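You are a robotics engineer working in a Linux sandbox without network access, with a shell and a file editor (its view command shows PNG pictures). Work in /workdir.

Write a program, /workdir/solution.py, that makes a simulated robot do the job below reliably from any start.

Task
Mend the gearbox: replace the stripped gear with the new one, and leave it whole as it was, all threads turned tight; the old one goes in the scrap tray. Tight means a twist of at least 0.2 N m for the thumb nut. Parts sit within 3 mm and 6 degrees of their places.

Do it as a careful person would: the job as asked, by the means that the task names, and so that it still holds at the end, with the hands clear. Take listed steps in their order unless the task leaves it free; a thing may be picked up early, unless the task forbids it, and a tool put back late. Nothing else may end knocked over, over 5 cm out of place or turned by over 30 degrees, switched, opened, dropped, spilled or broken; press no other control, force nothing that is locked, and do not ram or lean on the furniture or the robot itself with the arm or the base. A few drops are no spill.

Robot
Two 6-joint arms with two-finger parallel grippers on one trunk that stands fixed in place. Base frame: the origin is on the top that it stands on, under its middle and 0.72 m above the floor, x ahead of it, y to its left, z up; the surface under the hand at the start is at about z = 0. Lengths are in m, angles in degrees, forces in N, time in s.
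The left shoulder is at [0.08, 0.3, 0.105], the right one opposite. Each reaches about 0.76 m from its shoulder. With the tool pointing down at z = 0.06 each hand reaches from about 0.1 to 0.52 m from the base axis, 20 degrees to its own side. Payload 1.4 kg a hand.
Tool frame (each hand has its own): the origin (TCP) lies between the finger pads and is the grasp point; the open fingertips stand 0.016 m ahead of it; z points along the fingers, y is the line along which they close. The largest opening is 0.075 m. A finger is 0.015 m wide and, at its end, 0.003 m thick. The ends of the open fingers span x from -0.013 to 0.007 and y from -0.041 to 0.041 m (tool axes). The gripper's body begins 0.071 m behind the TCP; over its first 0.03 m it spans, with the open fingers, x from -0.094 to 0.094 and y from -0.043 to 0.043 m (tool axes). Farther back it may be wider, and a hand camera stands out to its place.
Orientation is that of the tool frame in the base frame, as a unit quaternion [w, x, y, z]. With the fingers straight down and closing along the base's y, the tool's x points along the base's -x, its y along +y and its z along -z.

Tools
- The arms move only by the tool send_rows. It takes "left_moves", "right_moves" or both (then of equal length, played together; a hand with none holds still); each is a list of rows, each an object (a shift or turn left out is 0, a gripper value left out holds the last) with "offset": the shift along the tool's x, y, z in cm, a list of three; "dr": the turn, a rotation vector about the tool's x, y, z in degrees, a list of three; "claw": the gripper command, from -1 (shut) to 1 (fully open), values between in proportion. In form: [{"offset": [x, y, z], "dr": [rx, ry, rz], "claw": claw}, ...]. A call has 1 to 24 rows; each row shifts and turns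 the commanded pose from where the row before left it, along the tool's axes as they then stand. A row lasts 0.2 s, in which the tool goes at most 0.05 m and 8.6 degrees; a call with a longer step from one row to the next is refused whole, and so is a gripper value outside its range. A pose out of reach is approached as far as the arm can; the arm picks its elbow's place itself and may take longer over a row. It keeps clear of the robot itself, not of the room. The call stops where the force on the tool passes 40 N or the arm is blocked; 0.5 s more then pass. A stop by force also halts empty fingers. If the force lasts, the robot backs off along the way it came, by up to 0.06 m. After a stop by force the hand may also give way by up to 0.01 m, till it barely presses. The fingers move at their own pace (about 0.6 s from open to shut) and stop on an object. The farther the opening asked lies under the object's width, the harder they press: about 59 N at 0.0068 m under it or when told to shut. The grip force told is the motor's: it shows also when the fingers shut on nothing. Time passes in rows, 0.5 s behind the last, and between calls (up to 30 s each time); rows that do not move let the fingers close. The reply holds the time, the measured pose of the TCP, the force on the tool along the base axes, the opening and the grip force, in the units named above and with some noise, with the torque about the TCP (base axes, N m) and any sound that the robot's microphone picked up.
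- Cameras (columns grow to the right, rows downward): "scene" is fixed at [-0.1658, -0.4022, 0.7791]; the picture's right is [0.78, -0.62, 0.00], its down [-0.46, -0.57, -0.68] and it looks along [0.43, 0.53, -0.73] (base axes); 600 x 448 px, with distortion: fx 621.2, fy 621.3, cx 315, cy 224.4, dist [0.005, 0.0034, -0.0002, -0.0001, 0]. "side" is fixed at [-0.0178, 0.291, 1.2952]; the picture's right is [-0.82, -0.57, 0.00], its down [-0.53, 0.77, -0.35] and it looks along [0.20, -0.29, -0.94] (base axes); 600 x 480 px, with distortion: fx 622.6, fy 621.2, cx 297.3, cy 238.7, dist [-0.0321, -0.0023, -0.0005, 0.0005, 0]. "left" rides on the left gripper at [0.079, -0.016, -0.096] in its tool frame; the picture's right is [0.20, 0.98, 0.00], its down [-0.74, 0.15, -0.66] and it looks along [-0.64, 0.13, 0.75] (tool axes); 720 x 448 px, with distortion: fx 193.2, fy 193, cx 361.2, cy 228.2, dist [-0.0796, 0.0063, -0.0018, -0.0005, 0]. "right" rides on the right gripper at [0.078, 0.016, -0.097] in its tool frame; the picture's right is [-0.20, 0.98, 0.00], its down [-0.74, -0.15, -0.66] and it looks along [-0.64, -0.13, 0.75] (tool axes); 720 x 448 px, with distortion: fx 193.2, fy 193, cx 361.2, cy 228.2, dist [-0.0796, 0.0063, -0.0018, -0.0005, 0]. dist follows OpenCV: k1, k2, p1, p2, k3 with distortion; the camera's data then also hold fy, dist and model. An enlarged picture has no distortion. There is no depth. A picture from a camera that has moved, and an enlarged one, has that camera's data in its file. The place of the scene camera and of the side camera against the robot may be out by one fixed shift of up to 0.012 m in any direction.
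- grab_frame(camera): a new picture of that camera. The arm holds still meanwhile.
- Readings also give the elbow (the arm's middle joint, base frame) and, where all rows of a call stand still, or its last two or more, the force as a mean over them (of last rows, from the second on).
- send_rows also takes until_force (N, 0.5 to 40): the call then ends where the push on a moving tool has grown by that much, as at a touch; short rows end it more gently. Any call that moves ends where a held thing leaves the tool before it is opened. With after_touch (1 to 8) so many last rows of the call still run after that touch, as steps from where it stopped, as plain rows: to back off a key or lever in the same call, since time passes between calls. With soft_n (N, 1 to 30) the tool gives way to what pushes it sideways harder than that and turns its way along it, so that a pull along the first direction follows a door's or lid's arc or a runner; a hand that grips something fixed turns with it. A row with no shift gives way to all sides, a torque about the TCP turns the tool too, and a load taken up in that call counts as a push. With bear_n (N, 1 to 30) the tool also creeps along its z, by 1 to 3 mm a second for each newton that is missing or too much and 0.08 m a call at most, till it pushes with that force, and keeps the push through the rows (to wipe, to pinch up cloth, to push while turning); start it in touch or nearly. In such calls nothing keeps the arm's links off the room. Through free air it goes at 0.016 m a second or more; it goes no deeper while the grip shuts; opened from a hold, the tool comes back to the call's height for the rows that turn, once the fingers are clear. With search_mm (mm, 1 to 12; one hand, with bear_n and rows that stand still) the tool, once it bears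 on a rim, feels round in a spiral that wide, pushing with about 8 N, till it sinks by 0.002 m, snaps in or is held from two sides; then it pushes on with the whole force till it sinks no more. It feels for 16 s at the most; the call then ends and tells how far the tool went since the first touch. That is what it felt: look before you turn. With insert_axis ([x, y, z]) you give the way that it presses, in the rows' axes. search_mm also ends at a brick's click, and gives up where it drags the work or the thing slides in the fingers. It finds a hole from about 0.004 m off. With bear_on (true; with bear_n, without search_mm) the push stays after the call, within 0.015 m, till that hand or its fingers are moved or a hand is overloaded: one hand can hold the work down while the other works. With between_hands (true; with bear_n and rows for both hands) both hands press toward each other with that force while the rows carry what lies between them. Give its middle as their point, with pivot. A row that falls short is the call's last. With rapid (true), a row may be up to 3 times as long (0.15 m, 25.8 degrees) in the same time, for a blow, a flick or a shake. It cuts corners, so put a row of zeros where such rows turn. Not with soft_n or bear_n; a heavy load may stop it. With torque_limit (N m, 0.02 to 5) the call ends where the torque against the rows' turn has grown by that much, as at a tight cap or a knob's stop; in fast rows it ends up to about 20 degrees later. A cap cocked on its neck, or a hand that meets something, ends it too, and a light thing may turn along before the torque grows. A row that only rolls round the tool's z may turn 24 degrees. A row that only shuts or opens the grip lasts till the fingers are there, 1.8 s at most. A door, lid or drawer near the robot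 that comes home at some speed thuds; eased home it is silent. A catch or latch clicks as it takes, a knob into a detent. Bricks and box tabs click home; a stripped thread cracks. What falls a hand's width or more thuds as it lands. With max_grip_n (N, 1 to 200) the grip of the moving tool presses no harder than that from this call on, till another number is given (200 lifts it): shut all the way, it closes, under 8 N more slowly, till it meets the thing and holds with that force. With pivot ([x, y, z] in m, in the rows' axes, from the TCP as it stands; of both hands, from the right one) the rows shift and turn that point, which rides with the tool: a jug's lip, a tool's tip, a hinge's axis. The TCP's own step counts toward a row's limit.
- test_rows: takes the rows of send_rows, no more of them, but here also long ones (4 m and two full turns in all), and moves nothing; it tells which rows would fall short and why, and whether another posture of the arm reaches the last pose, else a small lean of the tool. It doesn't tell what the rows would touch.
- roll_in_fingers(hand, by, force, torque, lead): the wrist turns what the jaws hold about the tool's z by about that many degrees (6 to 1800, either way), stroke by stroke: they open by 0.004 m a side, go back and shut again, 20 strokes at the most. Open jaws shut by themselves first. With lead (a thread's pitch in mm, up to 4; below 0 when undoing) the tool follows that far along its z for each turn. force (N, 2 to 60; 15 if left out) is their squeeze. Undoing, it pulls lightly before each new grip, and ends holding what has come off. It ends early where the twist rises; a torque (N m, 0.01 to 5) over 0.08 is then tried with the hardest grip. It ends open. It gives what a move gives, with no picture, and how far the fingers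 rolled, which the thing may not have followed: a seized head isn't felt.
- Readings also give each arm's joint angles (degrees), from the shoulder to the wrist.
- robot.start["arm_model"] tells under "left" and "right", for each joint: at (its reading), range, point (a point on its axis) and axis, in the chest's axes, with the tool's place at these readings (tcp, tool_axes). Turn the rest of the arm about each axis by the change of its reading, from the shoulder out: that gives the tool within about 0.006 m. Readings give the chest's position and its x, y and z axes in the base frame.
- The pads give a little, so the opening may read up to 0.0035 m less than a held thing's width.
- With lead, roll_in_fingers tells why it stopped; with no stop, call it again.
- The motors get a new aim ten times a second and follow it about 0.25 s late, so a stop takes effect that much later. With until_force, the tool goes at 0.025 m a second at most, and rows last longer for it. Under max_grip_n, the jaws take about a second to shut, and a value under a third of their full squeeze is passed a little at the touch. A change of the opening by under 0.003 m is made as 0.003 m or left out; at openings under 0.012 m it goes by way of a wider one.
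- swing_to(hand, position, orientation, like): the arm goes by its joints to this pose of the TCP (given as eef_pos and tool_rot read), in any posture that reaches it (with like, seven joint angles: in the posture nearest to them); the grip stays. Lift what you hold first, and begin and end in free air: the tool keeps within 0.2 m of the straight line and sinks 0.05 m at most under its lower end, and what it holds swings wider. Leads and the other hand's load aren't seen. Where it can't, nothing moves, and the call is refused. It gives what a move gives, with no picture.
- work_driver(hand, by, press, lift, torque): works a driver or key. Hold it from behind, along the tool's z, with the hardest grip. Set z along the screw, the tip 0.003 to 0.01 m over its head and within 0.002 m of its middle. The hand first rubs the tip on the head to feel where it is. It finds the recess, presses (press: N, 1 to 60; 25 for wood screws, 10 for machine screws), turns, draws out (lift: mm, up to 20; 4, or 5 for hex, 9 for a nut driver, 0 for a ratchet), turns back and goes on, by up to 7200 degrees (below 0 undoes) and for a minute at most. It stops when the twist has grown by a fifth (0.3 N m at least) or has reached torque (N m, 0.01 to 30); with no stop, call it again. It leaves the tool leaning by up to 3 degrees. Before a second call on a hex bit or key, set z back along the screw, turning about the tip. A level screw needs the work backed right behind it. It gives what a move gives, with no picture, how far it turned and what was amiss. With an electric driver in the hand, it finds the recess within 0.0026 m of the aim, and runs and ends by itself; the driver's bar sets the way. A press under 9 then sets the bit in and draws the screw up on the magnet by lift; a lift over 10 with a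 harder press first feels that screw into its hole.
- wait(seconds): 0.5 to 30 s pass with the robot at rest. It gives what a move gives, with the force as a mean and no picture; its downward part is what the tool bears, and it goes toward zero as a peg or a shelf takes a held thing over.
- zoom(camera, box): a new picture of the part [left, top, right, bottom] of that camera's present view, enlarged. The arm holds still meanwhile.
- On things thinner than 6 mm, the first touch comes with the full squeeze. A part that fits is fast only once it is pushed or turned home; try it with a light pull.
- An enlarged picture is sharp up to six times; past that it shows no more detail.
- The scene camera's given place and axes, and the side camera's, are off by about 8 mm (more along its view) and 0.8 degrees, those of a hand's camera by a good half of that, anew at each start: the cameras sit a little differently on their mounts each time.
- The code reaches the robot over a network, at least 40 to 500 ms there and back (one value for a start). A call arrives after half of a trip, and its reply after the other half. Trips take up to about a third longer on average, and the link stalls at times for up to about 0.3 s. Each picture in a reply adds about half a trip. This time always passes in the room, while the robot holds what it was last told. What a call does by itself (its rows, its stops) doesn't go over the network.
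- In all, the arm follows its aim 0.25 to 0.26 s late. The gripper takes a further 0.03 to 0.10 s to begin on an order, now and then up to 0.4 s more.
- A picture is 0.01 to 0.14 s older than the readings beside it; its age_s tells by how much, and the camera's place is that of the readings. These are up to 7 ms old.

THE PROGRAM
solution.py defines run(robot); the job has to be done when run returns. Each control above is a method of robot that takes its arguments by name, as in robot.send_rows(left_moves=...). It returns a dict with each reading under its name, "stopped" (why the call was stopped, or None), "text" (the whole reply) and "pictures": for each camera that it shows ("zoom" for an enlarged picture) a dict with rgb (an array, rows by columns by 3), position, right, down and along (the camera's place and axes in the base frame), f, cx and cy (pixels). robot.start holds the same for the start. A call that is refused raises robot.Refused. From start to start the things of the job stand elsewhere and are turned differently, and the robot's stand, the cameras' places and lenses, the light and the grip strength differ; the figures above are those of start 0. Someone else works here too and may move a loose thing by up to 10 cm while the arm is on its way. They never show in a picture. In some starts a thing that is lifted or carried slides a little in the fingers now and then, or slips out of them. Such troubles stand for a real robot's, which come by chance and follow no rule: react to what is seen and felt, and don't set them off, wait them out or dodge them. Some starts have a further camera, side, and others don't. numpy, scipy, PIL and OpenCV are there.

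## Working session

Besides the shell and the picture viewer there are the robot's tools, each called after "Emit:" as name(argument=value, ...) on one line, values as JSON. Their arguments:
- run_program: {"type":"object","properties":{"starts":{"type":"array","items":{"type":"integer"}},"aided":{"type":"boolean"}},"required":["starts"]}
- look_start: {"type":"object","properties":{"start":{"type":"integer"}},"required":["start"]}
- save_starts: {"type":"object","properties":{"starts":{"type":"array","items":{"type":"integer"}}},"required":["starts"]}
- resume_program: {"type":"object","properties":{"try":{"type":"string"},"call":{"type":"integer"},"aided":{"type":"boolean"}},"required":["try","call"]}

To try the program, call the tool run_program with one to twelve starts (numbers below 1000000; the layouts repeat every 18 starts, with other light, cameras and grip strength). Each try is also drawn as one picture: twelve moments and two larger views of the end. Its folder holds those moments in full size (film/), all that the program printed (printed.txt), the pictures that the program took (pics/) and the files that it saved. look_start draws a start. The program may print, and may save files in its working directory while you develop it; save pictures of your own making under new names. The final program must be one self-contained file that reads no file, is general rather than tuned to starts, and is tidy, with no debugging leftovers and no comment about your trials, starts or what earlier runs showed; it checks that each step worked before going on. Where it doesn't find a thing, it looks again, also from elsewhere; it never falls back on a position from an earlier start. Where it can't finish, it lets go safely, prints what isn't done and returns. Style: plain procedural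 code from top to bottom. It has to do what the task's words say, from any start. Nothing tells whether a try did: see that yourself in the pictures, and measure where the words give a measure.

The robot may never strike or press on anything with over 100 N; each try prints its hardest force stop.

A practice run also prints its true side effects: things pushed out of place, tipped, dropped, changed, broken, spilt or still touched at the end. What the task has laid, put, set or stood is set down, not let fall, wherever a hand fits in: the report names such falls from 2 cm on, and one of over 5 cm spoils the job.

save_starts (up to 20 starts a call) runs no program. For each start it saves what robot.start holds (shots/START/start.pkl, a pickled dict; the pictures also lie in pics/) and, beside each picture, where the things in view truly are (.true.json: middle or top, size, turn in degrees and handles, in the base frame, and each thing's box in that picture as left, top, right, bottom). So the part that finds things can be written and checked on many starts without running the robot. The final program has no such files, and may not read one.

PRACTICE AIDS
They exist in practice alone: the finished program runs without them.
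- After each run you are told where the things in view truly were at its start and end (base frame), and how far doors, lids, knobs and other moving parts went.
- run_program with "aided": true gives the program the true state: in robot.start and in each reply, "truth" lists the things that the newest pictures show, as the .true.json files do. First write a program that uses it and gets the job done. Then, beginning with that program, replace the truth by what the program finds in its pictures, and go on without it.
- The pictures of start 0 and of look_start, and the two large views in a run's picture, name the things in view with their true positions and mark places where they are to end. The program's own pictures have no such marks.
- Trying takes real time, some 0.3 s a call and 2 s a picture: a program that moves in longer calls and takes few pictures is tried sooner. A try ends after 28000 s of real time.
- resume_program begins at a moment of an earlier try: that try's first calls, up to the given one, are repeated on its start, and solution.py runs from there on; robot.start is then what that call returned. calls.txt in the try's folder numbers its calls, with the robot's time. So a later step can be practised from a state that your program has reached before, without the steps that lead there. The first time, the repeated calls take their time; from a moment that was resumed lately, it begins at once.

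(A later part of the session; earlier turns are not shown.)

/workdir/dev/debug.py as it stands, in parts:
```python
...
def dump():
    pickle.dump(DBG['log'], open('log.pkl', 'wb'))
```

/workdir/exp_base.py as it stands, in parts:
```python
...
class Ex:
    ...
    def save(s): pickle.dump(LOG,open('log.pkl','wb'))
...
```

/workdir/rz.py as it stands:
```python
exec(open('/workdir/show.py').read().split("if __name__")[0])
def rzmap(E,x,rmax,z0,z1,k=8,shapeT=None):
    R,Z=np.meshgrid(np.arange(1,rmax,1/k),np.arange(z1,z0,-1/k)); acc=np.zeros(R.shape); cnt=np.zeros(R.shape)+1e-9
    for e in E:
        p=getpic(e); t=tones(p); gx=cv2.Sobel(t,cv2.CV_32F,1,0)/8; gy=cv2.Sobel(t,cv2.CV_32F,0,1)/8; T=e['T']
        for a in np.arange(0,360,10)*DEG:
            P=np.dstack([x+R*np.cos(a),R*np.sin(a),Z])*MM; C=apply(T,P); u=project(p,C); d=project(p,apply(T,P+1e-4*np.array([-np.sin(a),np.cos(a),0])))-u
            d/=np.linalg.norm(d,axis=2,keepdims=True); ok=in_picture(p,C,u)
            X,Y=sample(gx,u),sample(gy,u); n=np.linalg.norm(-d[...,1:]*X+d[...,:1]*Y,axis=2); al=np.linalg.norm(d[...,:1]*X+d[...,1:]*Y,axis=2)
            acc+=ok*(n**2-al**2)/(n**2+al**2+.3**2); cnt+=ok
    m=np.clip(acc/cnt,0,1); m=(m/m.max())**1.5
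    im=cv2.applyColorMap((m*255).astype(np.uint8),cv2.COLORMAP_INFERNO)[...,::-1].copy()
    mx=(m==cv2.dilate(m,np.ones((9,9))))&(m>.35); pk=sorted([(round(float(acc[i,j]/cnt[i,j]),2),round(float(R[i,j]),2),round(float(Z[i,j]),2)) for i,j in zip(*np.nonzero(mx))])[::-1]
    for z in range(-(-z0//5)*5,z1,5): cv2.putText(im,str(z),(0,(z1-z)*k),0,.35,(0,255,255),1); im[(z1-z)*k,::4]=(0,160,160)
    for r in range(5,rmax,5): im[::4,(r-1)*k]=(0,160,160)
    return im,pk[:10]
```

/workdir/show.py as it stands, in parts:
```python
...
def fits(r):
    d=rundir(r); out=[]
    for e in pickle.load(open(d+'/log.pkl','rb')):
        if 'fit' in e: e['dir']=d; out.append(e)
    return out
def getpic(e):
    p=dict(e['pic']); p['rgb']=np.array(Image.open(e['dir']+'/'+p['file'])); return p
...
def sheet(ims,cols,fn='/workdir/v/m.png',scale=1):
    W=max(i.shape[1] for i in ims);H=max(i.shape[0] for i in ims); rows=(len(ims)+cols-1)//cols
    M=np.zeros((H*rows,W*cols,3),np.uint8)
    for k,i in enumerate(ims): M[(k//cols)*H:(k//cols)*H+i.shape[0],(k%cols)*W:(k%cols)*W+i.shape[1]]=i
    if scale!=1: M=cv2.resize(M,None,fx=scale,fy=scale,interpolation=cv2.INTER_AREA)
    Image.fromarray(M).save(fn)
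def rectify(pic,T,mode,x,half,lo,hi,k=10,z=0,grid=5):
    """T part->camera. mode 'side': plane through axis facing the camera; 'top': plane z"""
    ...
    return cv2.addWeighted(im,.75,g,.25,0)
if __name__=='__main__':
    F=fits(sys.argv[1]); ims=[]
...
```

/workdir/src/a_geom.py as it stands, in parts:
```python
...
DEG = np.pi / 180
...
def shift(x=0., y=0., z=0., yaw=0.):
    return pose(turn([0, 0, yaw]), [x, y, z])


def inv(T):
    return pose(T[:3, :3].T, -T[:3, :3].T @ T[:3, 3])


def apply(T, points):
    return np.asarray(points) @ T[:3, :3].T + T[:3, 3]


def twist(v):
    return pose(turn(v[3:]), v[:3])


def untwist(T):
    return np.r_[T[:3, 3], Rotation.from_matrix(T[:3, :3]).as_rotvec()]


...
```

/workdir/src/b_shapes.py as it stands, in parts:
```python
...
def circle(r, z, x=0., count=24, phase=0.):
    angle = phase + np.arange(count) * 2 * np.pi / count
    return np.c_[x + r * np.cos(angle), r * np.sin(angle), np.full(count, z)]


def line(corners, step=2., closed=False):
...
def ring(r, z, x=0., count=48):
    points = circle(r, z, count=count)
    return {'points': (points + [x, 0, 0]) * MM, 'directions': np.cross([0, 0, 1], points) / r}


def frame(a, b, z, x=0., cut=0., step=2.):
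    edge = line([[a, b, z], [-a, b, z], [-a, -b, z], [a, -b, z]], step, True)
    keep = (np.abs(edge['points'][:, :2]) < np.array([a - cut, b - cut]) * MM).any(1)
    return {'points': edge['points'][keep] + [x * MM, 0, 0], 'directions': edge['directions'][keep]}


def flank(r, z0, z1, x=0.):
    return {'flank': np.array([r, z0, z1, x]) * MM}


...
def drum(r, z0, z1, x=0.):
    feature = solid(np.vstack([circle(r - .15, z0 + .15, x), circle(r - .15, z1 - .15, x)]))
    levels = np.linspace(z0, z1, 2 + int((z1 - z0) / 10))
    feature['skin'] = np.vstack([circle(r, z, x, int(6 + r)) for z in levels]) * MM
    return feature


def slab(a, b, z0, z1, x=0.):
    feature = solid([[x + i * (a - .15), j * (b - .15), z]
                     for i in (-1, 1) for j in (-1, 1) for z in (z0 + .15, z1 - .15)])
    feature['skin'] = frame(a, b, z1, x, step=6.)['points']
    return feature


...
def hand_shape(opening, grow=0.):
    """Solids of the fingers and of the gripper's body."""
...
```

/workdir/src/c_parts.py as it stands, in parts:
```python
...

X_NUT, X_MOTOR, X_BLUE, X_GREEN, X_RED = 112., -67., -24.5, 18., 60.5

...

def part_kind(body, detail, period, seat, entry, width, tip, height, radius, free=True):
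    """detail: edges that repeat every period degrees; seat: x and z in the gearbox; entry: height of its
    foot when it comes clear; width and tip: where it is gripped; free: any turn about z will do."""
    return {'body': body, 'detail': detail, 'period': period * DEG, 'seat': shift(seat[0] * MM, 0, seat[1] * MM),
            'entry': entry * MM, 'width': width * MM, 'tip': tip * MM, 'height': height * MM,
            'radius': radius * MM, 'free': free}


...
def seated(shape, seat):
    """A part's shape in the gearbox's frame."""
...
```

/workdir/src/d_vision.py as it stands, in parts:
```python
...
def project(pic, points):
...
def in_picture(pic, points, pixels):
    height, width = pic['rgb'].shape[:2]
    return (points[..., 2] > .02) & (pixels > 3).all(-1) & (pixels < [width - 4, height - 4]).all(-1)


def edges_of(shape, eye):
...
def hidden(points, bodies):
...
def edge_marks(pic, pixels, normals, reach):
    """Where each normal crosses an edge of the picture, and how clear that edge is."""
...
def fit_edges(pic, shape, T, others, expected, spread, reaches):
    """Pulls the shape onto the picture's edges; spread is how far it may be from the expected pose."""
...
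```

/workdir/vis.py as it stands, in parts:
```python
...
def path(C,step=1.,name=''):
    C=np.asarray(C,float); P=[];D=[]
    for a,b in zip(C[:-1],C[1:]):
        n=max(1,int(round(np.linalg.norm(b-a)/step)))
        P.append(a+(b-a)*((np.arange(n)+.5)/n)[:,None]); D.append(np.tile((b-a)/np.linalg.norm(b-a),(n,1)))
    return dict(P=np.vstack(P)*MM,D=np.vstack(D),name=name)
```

View /workdir/v/m.png

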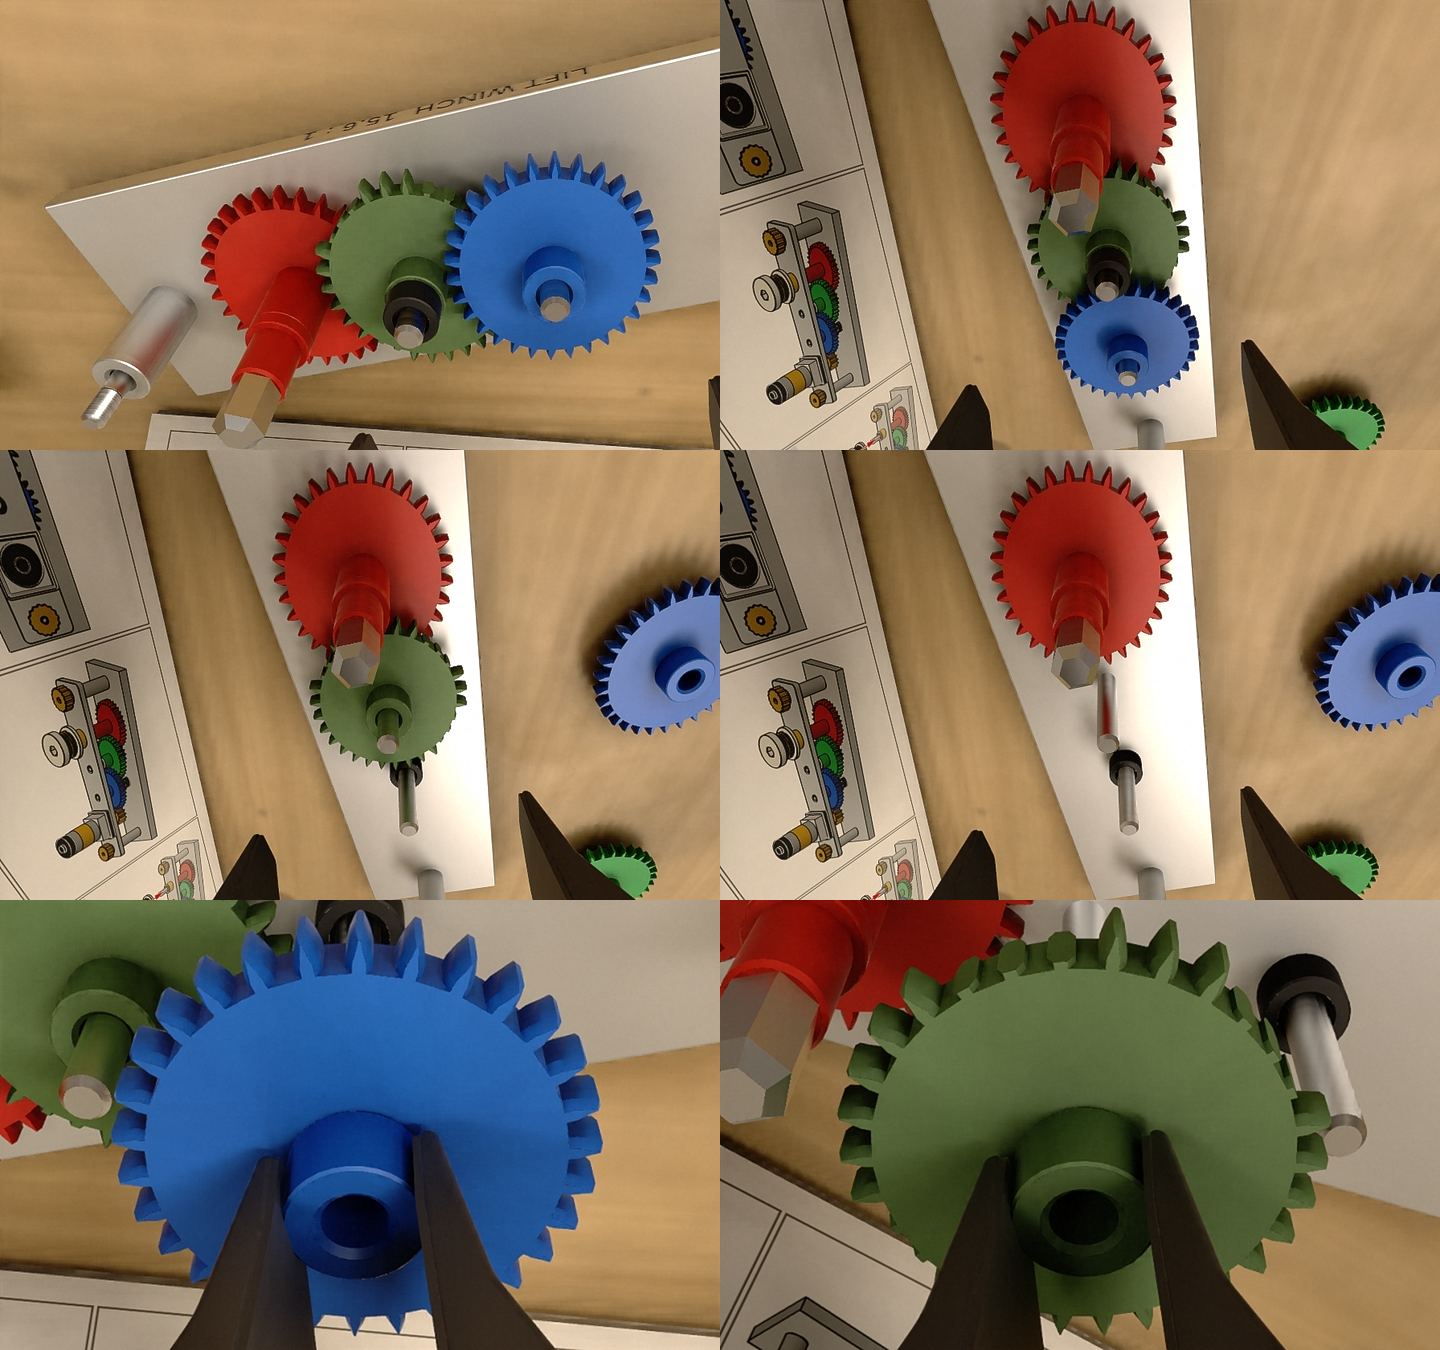

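```bash
cd /workdir && sed -i 's/range(-(-z0\/\/5)\*5,z1,5)/range(z0\/\/5*5+5,z1,5)/' rz.py && python3 - <<'E'
exec(open('/workdir/rz.py').read())
F=[e for r in ('007','013') for e in fits(r) if e['fit'] in('look_at_box','run') and e['share']>.55]
ims=[]
def go(tag,cond,x,rmax,z0,z1):
    E=[e for e in F if cond(e['inbox']) and not any(a['holds'] for a in e['arms'].values())][:14]
    im,pk=rzmap(E,x,rmax,z0,z1); print(tag,len(E),pk); ims.append(im)
go('red',lambda b:'cover' not in b,60.5,34,12,98)
go('pin green',lambda b:'spacer' not in b,18,12,12,66)
go('green',lambda b:'spacer' not in b and 'stripped gear' in b,18,34,20,66)
go('spacer',lambda b:'cover' not in b and 'spacer' in b,18,12,35,66)
go('blue',lambda b:'cover' not in b and 'blue gear' in b,-24.5,34,30,66)
go('blue pin',lambda b:'blue gear' not in b,-24.5,12,12,66)
go('pillar',lambda b:'cover' not in b,112,12,12,80)
go('pillar',lambda b:'cover' not in b,-112,12,12,80)
H=max(i.shape[0] for i in ims); Image.fromarray(np.hstack([np.pad(i,((0,H-i.shape[0]),(0,6),(0,0))) for i in ims])).save('/workdir/v/m.png')
E
```

```text
red 14 [(0.42, 8.88, 55.62), (0.42, 6.0, 92.12), (0.41, 8.75, 54.38), (0.37, 3.5, 94.75), (0.35, 7.12, 74.25), (0.3, 6.62, 75.88), (0.3, 5.75, 75.12), (0.25, 33.0, 20.75), (0.25, 9.25, 23.25), (0.25, 7.0, 53.38)]
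pin green 14 [(0.56, 3.0, 63.88), (0.53, 4.12, 62.12), (0.32, 9.12, 44.5), (0.32, 5.5, 45.25)]
green 10 [(0.65, 3.0, 64.0), (0.61, 4.12, 62.25), (0.52, 5.5, 45.25), (0.48, 9.12, 44.5), (0.38, 27.5, 32.75), (0.34, 4.0, 45.5), (0.33, 9.38, 33.62)]
spacer 8 [(0.81, 4.12, 62.62), (0.7, 2.75, 64.12), (0.68, 8.25, 55.38), (0.55, 6.88, 58.38), (0.47, 5.5, 55.88), (0.45, 8.12, 45.75)]
blue 10 [(0.88, 4.12, 62.75), (0.73, 2.88, 64.12), (0.65, 5.38, 55.75), (0.62, 9.12, 55.62), (0.52, 27.25, 43.38), (0.45, 6.88, 58.62)]
blue pin 14 [(0.42, 8.25, 24.0), (0.4, 8.62, 16.25), (0.38, 2.75, 64.0), (0.36, 4.12, 62.62), (0.31, 6.75, 27.12), (0.27, 4.5, 23.75), (0.22, 5.88, 21.62), (0.22, 4.25, 20.25)]
pillar 14 [(0.63, 4.5, 57.0), (0.55, 7.88, 56.5), (0.32, 1.88, 77.12)]
pillar 14 [(0.62, 4.5, 56.75), (0.48, 7.88, 56.5), (0.47, 1.88, 77.25), (0.39, 8.25, 15.25), (0.34, 2.88, 76.25)]
```

View /workdir/v/m.png

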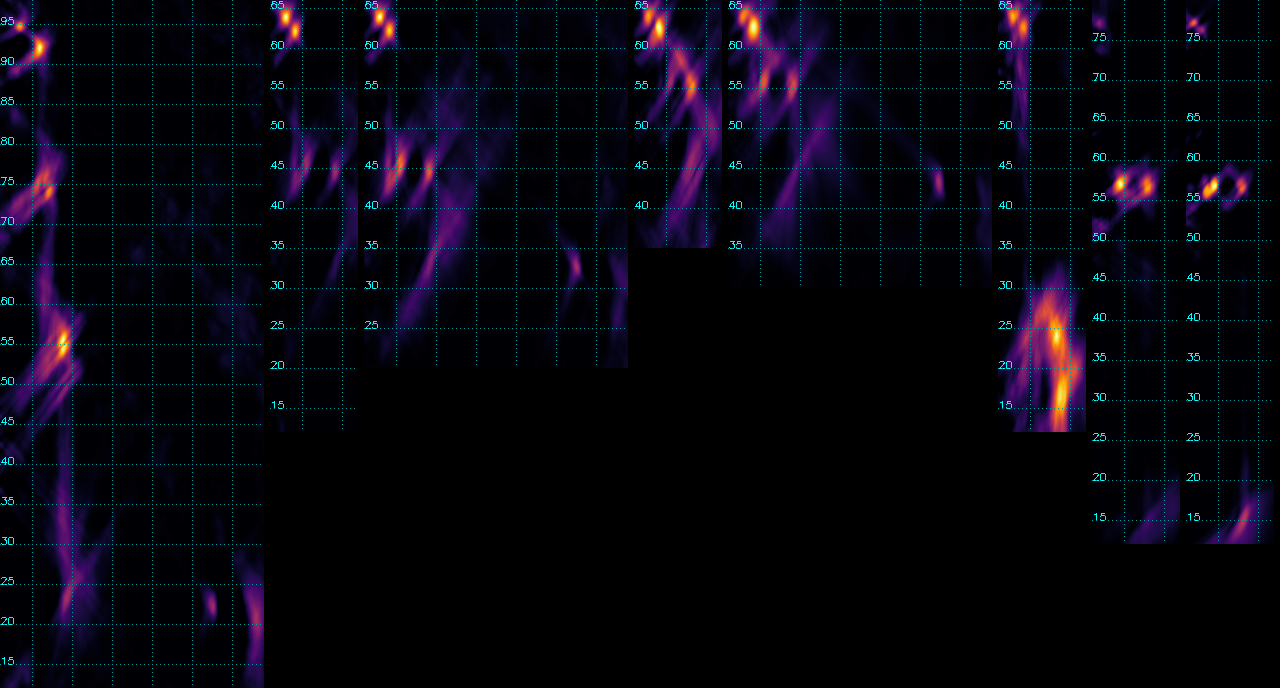

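```bash
cd /workdir && python3 - <<'E'
exec(open('/workdir/rz.py').read())
F=[e for r in ('007','013') for e in fits(r)]
ims=[]
def go(tag,E,x,rmax,z0,z1):
    im,pk=rzmap(E[:12],x,rmax,z0,z1); print(tag,len(E),pk[:9]); ims.append(im)
B=[e for e in F if e['fit'] in('look_at_box','run') and e['share']>.55 and not any(a['holds'] for a in e['arms'].values())]
go('spool',[e for e in B if 'spool' in e['inbox']],60.5,24,58,106)
go('motor',[e for e in B if 'motor' in e['inbox']],-67,24,75,135)
go('collar',[e for e in B if 'collar' in e['inbox'] and 'spool' not in e['inbox']],60.5,15,58,98)
C=[e for e in B if 'cover' in e['inbox'] and 'collar' not in e['inbox']][::2]
go('shaft hole',C,60.5,15,52,70); go('pin hole',C,18,9,55,68);go('motor hole',C,-67,24,52,72)
go('stud hole',[e for e in C if 'nut by the spool' not in e['inbox']],112,9,55,80)
H=max(i.shape[0] for i in ims); top=np.hstack([np.pad(i,((0,H-i.shape[0]),(0,6),(0,0))) for i in ims])
g=lambda n,who:[e for e in F if e['pic']['n']==n and who in e['fit']][-1]
r=[]
e=g(347,'hand'); r.append(rectify(getpic(e),e['T'],'top',0,35,-35,35,7,18.5))
e=g(354,'part'); r.append(rectify(getpic(e),e['T'],'top',0,35,-35,35,7,18.5))
e=g(316,'run'); r.append(rectify(getpic(e),e['T'],'top',60.5,12,-12,12,20,94.5))
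r2=[]
e=g(75,'box'); r2.append(rectify(getpic(e),e['T'],'top',-67,30,-30,30,8,70))
e=g(19,'hand'); r2.append(rectify(getpic(e),e['T'],'top',0,24,-24,24,10,26))
e=g(48,'motor'); r2.append(rectify(getpic(e),e['T'],'side',0,35,-10,110,4))
hs=lambda r:np.hstack([np.pad(i,((0,490-i.shape[0]),(0,6),(0,0))) for i in r])
sheet([top,hs(r),hs(r2)],1)
E
```

```text
spool 4 [(0.88, 6.25, 100.38), (0.83, 21.0, 100.5), (0.51, 21.38, 94.25), (0.47, 21.62, 76.75), (0.47, 21.5, 78.75)]
motor 8 [(0.9, 16.62, 127.0), (0.52, 17.25, 91.38), (0.52, 17.12, 119.5), (0.52, 5.5, 129.88), (0.49, 17.5, 109.5)]
collar 8 [(0.72, 12.25, 73.12), (0.63, 8.5, 73.25), (0.61, 3.38, 94.25), (0.51, 12.25, 64.12), (0.5, 12.62, 65.38), (0.49, 10.25, 76.0), (0.46, 6.12, 75.0), (0.46, 5.88, 91.62), (0.41, 14.38, 68.75)]
shaft hole 10 [(0.55, 9.0, 63.25)]
pin hole 10 [(0.63, 6.0, 63.62), (0.55, 4.88, 62.38)]
motor hole 10 [(0.66, 16.5, 63.75), (0.64, 15.25, 62.38), (0.49, 14.75, 58.38), (0.49, 14.0, 59.5), (0.47, 15.5, 57.5), (0.46, 20.0, 65.0), (0.42, 19.75, 69.25), (0.42, 18.12, 66.62), (0.4, 23.88, 70.38)]
stud hole 7 [(0.27, 1.0, 77.12), (0.23, 2.38, 78.5), (0.21, 3.25, 76.12), (0.2, 1.62, 79.25), (0.18, 1.0, 75.12), (0.14, 7.62, 77.38), (0.14, 7.62, 76.75)]
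```

View /workdir/v/m.png

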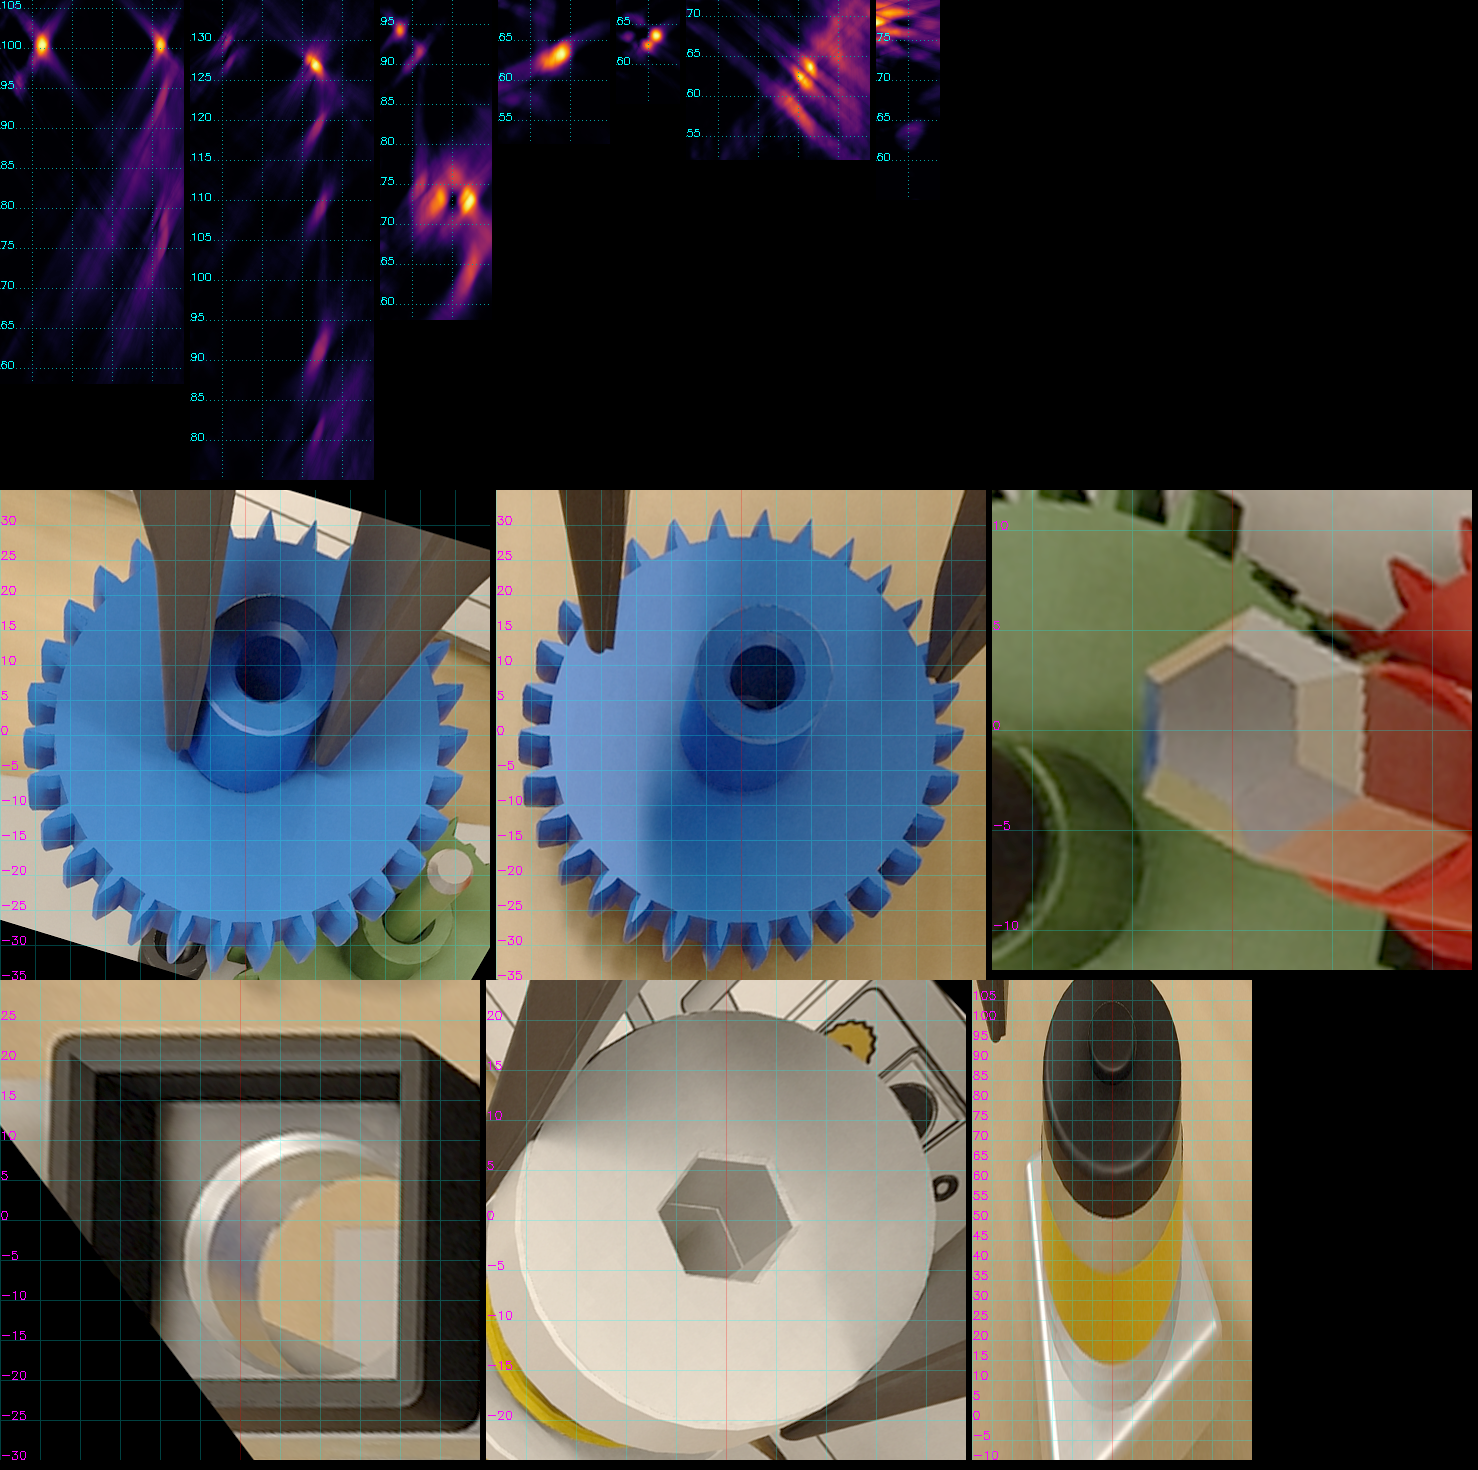

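```bash
cd /workdir && cat > model_t.txt <<'E'
X_NUT, X_MOTOR, X_BLUE, X_GREEN, X_RED = 112., {xm:-67}, {xb:-24.5}, {xg:18}, {xr:60.5}


def toothed(profile, count, z, step):
    """An outline that repeats a profile of (angle in degrees, radius) count times."""
    corners = [[r * np.cos(a), r * np.sin(a), z] for k in range(count)
               for a, r in ((angle * DEG + 2 * np.pi * k / count, r) for angle, r in profile)]
    return line(corners, step, True)


BASE = [frame({ba:130}, {bb:40}, {bh:14}), frame({ba0:130}, {bb0:40}, 0), slab(130, 40, 0, 14),
        ring({wr:27.4}, {rz:22.5}, X_RED, 72), drum(27.3, 14, 22.4, X_RED), flank({hr:9}, 26, 53, X_RED),
        drum(8.9, 22, 55, X_RED), flank({tr:7.3}, 64, 73, X_RED), drum(7.3, 55, 74.5, X_RED), drum(5.8, 75, 93, X_RED),
        ring({lr:8.1}, {lz:24}, X_BLUE, 24), drum(8, 14, 24, X_BLUE)]
for x_pin in (-X_NUT, X_NUT):
    BASE += [flank({pf:8}, 16, 54, x_pin), ring({pr:7.9}, {pz:56.4}, x_pin, 32), ring({pi:4.5}, {pz}, x_pin, 24),
             ring({sr:1.9}, {sz:77}, x_pin, 16), drum(7.9, 14, 56, x_pin), drum(2.7, 56, 76, x_pin)]
for x_pin in (X_BLUE, X_GREEN):
    BASE += [ring({nr:2.85}, {nz:64}, x_pin, 20), ring({nr2:4.1}, {nz2:62.5}, x_pin, 24), flank({nf:4}, 26, 60, x_pin),
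             drum(4, 14, 62.4, x_pin)]
SHAFT_HEX = [line(circle({xr1:4.2}, {xz1:94.5}, count=6), 1., True), line(circle({xr2:6.35}, {xz2:92}, count=6), 1., True)]
SHAFT_HEX += [line([corner, corner + [0, 0, 14]], 1.5) for corner in circle({xr2}, 77, count=6)]

COVER = [frame({ca:128}, {cb:24}, {cz:7.2}, cut=5), frame({ca0:128}, {cb0:24}, {cz0:0.2}, cut=5), slab(128, 24, 0.4, 7.2),
         frame({ka:22.8}, {ka}, {kz:14}, X_MOTOR, 3), frame({ka0:22.8}, {ka0}, {cz}, X_MOTOR, 3),
         slab(22.6, 22.6, 7, 13.8, X_MOTOR), ring({cr:9}, {cz1:7.3}, X_RED, 32),
         ring({cp:6}, {cz1}, X_BLUE, 24), ring({cp}, {cz1}, X_GREEN, 24)]
SPOOL = [ring({or:21}, {oz:25.5}, count=64), ring({or1:21.2}, {oz1:19}), ring({or1}, {oz0:0.5}), drum(21, 19, 25.4), drum(21, 0.5, 3.5),
         drum(17, 3.5, 19)]
SPOOL_HEX = [line(circle({oh:6.8}, {oz}, count=6), 1., True)]
MOTOR = [ring({mr:16.6}, {mz:93}), flank({mf:17.1}, 50, 91), ring({mf}, {mz1:85.5}), ring({mf}, {mz2:75}), ring({mf}, {mz3:57}),
         drum(16.6, 47, 92.8), drum(17, 47, 92), slab(18.7, 18.7, 29, 46.5), drum(14, 0, 29)]
MOTOR_BLOCK = [frame({ma:18.7}, {ma}, {mb:46.7}, cut=2)]
COLLAR = [ring({ar:12.1}, {az:10}), ring({ar0:12.1}, {az0:0.8}), ring({ai:8.5}, {az1:10.2}), flank({af:12}, 1.5, 9), drum(11.9, 0.8, 9.9)]
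SPACER = [ring({er:8.1}, {ez:10.3}), ring({er0:8.1}, {ez0:0.7}), ring({ei:5.5}, {ez1:10.7}, count=32), flank({ef:8}, 1.5, 9), drum(7.9, 0.7, 10.2)]
NUT = [ring({ur:3.4}, {uz:14}, count=24), drum(12.2, 3, 13.9)]
NUT_LOBES = [toothed(((0, {u1:13.3}), (7, {u2:12.3}), (15.5, {u2})), 16, {uz}, 1.2)]
GEAR = [ring({gr:9}, {gz:31}), ring({gi:5.4}, {gz1:31.3}, count=32), flank({hr}, 21, 30), ring({wr}, {wz:19}, count=120),
        drum(8.9, 19, 30.8), drum(27.3, 10, 18.8), drum(14, 0, 10)]
GEAR_TEETH = [line([[r * np.cos(a + b * DEG), r * np.sin(a + b * DEG), {tz:17}] for r, b in (({t0:28.3}, side * {ta:3}), ({t1:31.7}, side * {tb:0.8}))])
              for a in np.arange(30) * 12 * DEG for side in (-1, 1)]
E
cat > bundle2.py <<'E'
exec(open('/workdir/show.py').read().split("if __name__")[0])
import re,json,os
TEMPLATE=open('/workdir/model_t.txt').read()
P0={k:float(v) for k,v in re.findall(r'\{(\w+):([-\d.]+)\}',TEMPLATE)}
P=dict(P0); P.update({k:v for k,v in (json.load(open('/workdir/model_p.json')) if os.path.exists('/workdir/model_p.json') else {}).items() if k in P0})
def source(P,f=lambda v:repr(float(v))): return re.sub(r'\{(\w+)(:[-\d.]+)?\}',lambda m:f(P[m.group(1)]),TEMPLATE)
SRC=open('/workdir/src/c_parts.py').read(); HEAD=SRC[:SRC.index('X_NUT, X_MOTOR')]; TAIL=SRC[SRC.index('\n\ndef part_kind'):]
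def model(P,light=False):
    g=dict(globals())
    if light: g['drum']=g['slab']=lambda *a:{}
    exec(source(P)+TAIL,g); return g
def shape_for(g,e):
    K=g['KINDS']
    if ':' in e['fit']:
        k=K[e['fit'].split(':')[1]]; return k['body']+k['detail']
    s=list(g['BASE'])
    for n in e['inbox']:
        if n.startswith('nut') and e.get('nutoff'): continue
        s+=seated(K[n]['body'],K[n]['seat'])
    return s
def others_for(g,e):
    a=e['arms'][e.get('hand','right')]; o=[(hand_shape(a['opening'],1.2),inv(a['mount']))]
    if ':' not in e['fit'] and a['holds'] in e['inhand']: o.append((g['KINDS'][a['holds']]['body'],inv(a['mount'])@e['inhand'][a['holds']]))
    return o
def adjust(E,iters=3,fixed=()):
    names=[k for k in P if k not in fixed]
    for it in range(iters):
        g=model(P); G=[model(dict(P,**{k:P[k]+1e-3}),True) for k in names]
        sig=np.array([.05 if k in('xm','xb','xg','xr') else .5 for k in names])
        A=np.diag(1/sig**2); b=-np.array([P[k]-P0[k] for k in names])/sig**2; stat={}; shares={}
        for e in E:
            p=getpic(e); s=shape_for(g,e); o=others_for(g,e); part=':' in e['fit']
            spread=[.003]*3+([.5*DEG]*2+[.2] if part else [.02]*3)
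            if part and it==0 and g['KINDS'][e['fit'].split(':')[1]]['detail']:
                per=g['KINDS'][e['fit'].split(':')[1]]['period']
                f=max((fit_edges(p,s,e['T']@shift(yaw=k*per),o,e['guess']@shift(yaw=k*per+untwist(inv(e['guess'])@e['T'])[5]),spread,(7,4,3)) for k in (0,.25,.5,-.25)),key=lambda f:f['share'])
            else: f=fit_edges(p,s,e['T'],o,e['guess']@shift(yaw=untwist(inv(e['guess'])@e['T'])[5]) if part else e['T'],spread,(5,3))
            T=e['T']=f['T']; shares.setdefault(e['fit'].split(':')[-1],[]).append(round(f['share'],2))
            eye=inv(T)[:3,3]; L,D=edges_of(s,eye); ids=np.concatenate([np.full(len(edges_of([x],eye)[0]),i) for i,x in enumerate(s)])
            C=apply(T,L); u=project(p,C); keep=in_picture(p,C,u); keep[keep]=~hidden(C[keep],[(s,T)]+o)
            L,D,u,ids=L[keep],D[keep],u[keep],ids[keep]
            d=project(p,apply(T,L+1e-4*D))-u; d/=np.linalg.norm(d,axis=1,keepdims=True); n=np.c_[-d[:,1],d[:,0]]
            at,cl=edge_marks(p,u,n,3); v=cl*np.exp(-.5*(at/1.)**2); tot=v.sum(1); r=(v*at).sum(1)/(tot+1e-9); w=tot/(tot+.25)/4
            Jp=np.stack([((project(p,apply(T@twist(x),L))-u)*n).sum(1)/1e-5 for x in np.eye(6)*1e-5],1)
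            Jq=np.zeros((len(L),len(names)))
            for i,gi in enumerate(G):
                L2=edges_of(shape_for(gi,e),eye)[0]
                if len(L2)==len(keep): Jq[:,i]=((project(p,apply(T,L2[keep]))-u)*n).sum(1)/1e-3
            App=Jp.T@(Jp*w[:,None])+np.diag(1/np.array(spread)**2); Apq=Jp.T@(Jq*w[:,None]); X=np.linalg.solve(App,Apq)
            A+=Jq.T@(Jq*w[:,None])-Apq.T@X; b+=Jq.T@(w*r)-X.T@(Jp.T@(w*r))
            for i,k in enumerate(names):
                m=np.abs(Jq[:,i])>1e-3
                if m.any(): st=stat.setdefault(k,[0,0]); st[0]+=v.max(1)[m].sum(); st[1]+=m.sum()
        step=np.linalg.solve(A,b); sd=np.sqrt(np.diag(np.linalg.inv(A)))
        for k,x in zip(names,step): P[k]+=1.3*float(x)
        print(it,'max step',np.abs(step).max().round(3),{k:round(float(np.mean(v)),2) for k,v in shares.items()})
    print('  '.join('%s %.2f(%+.2f,%d%%)'%(k,P[k],P[k]-P0[k],100*stat.get(k,[0,1])[0]/stat.get(k,[0,1])[1]) for k in names))
    json.dump(P,open('/workdir/model_p.json','w'))
def write():
    open('/workdir/src/c_parts.py','w').write(HEAD+source(P,lambda v:('%.2f'%v).rstrip('0').rstrip('.') if abs(v)>.004 else '0')+TAIL)
E
time python3 - <<'E'
exec(open('/workdir/bundle2.py').read())
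E=[]
for r,lo,hi in (('007',0,76),('013',0,999)):
    for e in fits(r):
        n=e['pic']['n']
        if e['fit']=='locate_camera' or e['share']<.38 or not lo<=n<hi: continue
        if r=='013' and 222<n<282 and n not in (235,): continue
        e['nutoff']=r=='013'; E.append(e)
print(len(E)); adjust(E,5); pickle.dump([{k:v for k,v in e.items() if k!='shape'} for e in E],open('/workdir/bundleE.pkl','wb'))
E
```

```text
70
0 max step 0.559 {'look_at_box': 0.66, 'spool': 0.81, 'motor': 0.66, 'collar': 0.65, 'nut by the spool': 0.76, 'nut by the motor': 0.77, 'cover': 0.68, 'run': 0.67, 'spacer': 0.66, 'blue gear': 0.43, 'stripped gear': 0.44}
1 max step 0.573 {'look_at_box': 0.77, 'spool': 0.86, 'motor': 0.67, 'collar': 0.69, 'nut by the spool': 0.74, 'nut by the motor': 0.74, 'cover': 0.78, 'run': 0.76, 'spacer': 0.7, 'blue gear': 0.52, 'stripped gear': 0.51}
2 max step 0.251 {'look_at_box': 0.72, 'spool': 0.86, 'motor': 0.67, 'collar': 0.71, 'nut by the spool': 0.74, 'nut by the motor': 0.74, 'cover': 0.79, 'run': 0.73, 'spacer': 0.7, 'blue gear': 0.53, 'stripped gear': 0.53}
3 max step 0.244 {'look_at_box': 0.72, 'spool': 0.86, 'motor': 0.69, 'collar': 0.71, 'nut by the spool': 0.75, 'nut by the motor': 0.74, 'cover': 0.79, 'run': 0.74, 'spacer': 0.7, 'blue gear': 0.53, 'stripped gear': 0.53}
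4 max step 0.246 {'look_at_box': 0.72, 'spool': 0.86, 'motor': 0.69, 'collar': 0.71, 'nut by the spool': 0.75, 'nut by the motor': 0.74, 'cover': 0.79, 'run': 0.73, 'spacer': 0.7, 'blue gear': 0.53, 'stripped gear': 0.54}
xm -67.10(-0.10,79%)  xb -24.56(-0.06,73%)  xg 18.00(-0.00,72%)  xr 60.42(-0.08,70%)  ba 129.66(-0.34,89%)  bb 39.59(-0.41,88%)  bh 14.29(+0.29,88%)  ba0 130.06(+0.06,33%)  bb0 39.70(-0.30,21%)  wr 27.63(+0.23,68%)  rz 23.14(+0.64,67%)  hr 8.78(-0.22,58%)  tr 7.05(-0.25,52%)  lr 8.05(-0.05,71%)  lz 24.16(+0.16,71%)  pf 8.00(-0.00,57%)  pr 7.88(-0.02,65%)  pz 56.73(+0.33,71%)  pi 4.22(-0.28,81%)  sr 2.03(+0.13,71%)  sz 76.81(-0.19,71%)  nr 3.05(+0.20,73%)  nz 63.76(-0.24,73%)  nr2 4.06(-0.04,81%)  nz2 62.12(-0.38,81%)  nf 3.96(-0.04,76%)  xr1 4.20(+0.00,0%)  xz1 94.50(+0.00,0%)  xr2 6.35(+0.00,0%)  xz2 92.00(+0.00,0%)  ca 128.00(+0.00,0%)  cb 24.00(+0.00,0%)  cz 7.37(+0.17,67%)  ca0 128.00(+0.00,0%)  cb0 24.00(+0.00,0%)  cz0 0.53(+0.33,81%)  ka 23.55(+0.75,84%)  kz 14.10(+0.10,84%)  ka0 23.47(+0.67,81%)  cr 8.73(-0.27,87%)  cz1 7.60(+0.30,77%)  cp 5.51(-0.49,74%)  or 21.05(+0.05,83%)  oz 25.63(+0.13,85%)  or1 21.10(-0.10,84%)  oz1 18.52(-0.48,83%)  oz0 0.54(+0.04,85%)  oh 6.79(-0.01,95%)  mr 16.62(+0.02,77%)  mz 93.12(+0.12,77%)  mf 17.12(+0.02,77%)  mz1 85.72(+0.22,92%)  mz2 75.00(+0.00,78%)  mz3 57.32(+0.32,87%)  ma 18.41(-0.29,32%)  mb 47.30(+0.60,32%)  ar 11.90(-0.20,87%)  az 9.99(-0.01,87%)  ar0 11.83(-0.27,88%)  az0 0.76(-0.04,88%)  ai 8.38(-0.12,84%)  az1 10.58(+0.38,84%)  af 11.78(-0.22,87%)  er 8.08(-0.02,80%)  ez 9.72(-0.58,80%)  er0 8.14(+0.04,84%)  ez0 0.39(-0.31,84%)  ei 5.31(-0.19,69%)  ez1 10.30(-0.40,69%)  ef 8.04(+0.04,75%)  ur 3.24(-0.16,88%)  uz 14.66(+0.66,83%)  u1 13.08(-0.22,72%)  u2 11.88(-0.42,71%)  gr 9.04(+0.04,70%)  gz 30.80(-0.20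,70%)  gi 5.29(-0.11,83%)  gz1 31.39(+0.09,83%)  wz 19.33(+0.33,68%)  tz 17.06(+0.06,30%)  t0 28.38(+0.08,30%)  ta 3.14(+0.14,30%)  t1 31.94(+0.24,30%)  tb 1.32(+0.52,30%)
real	0m36.956s
user	1m2.241s
sys	0m0.618s
```

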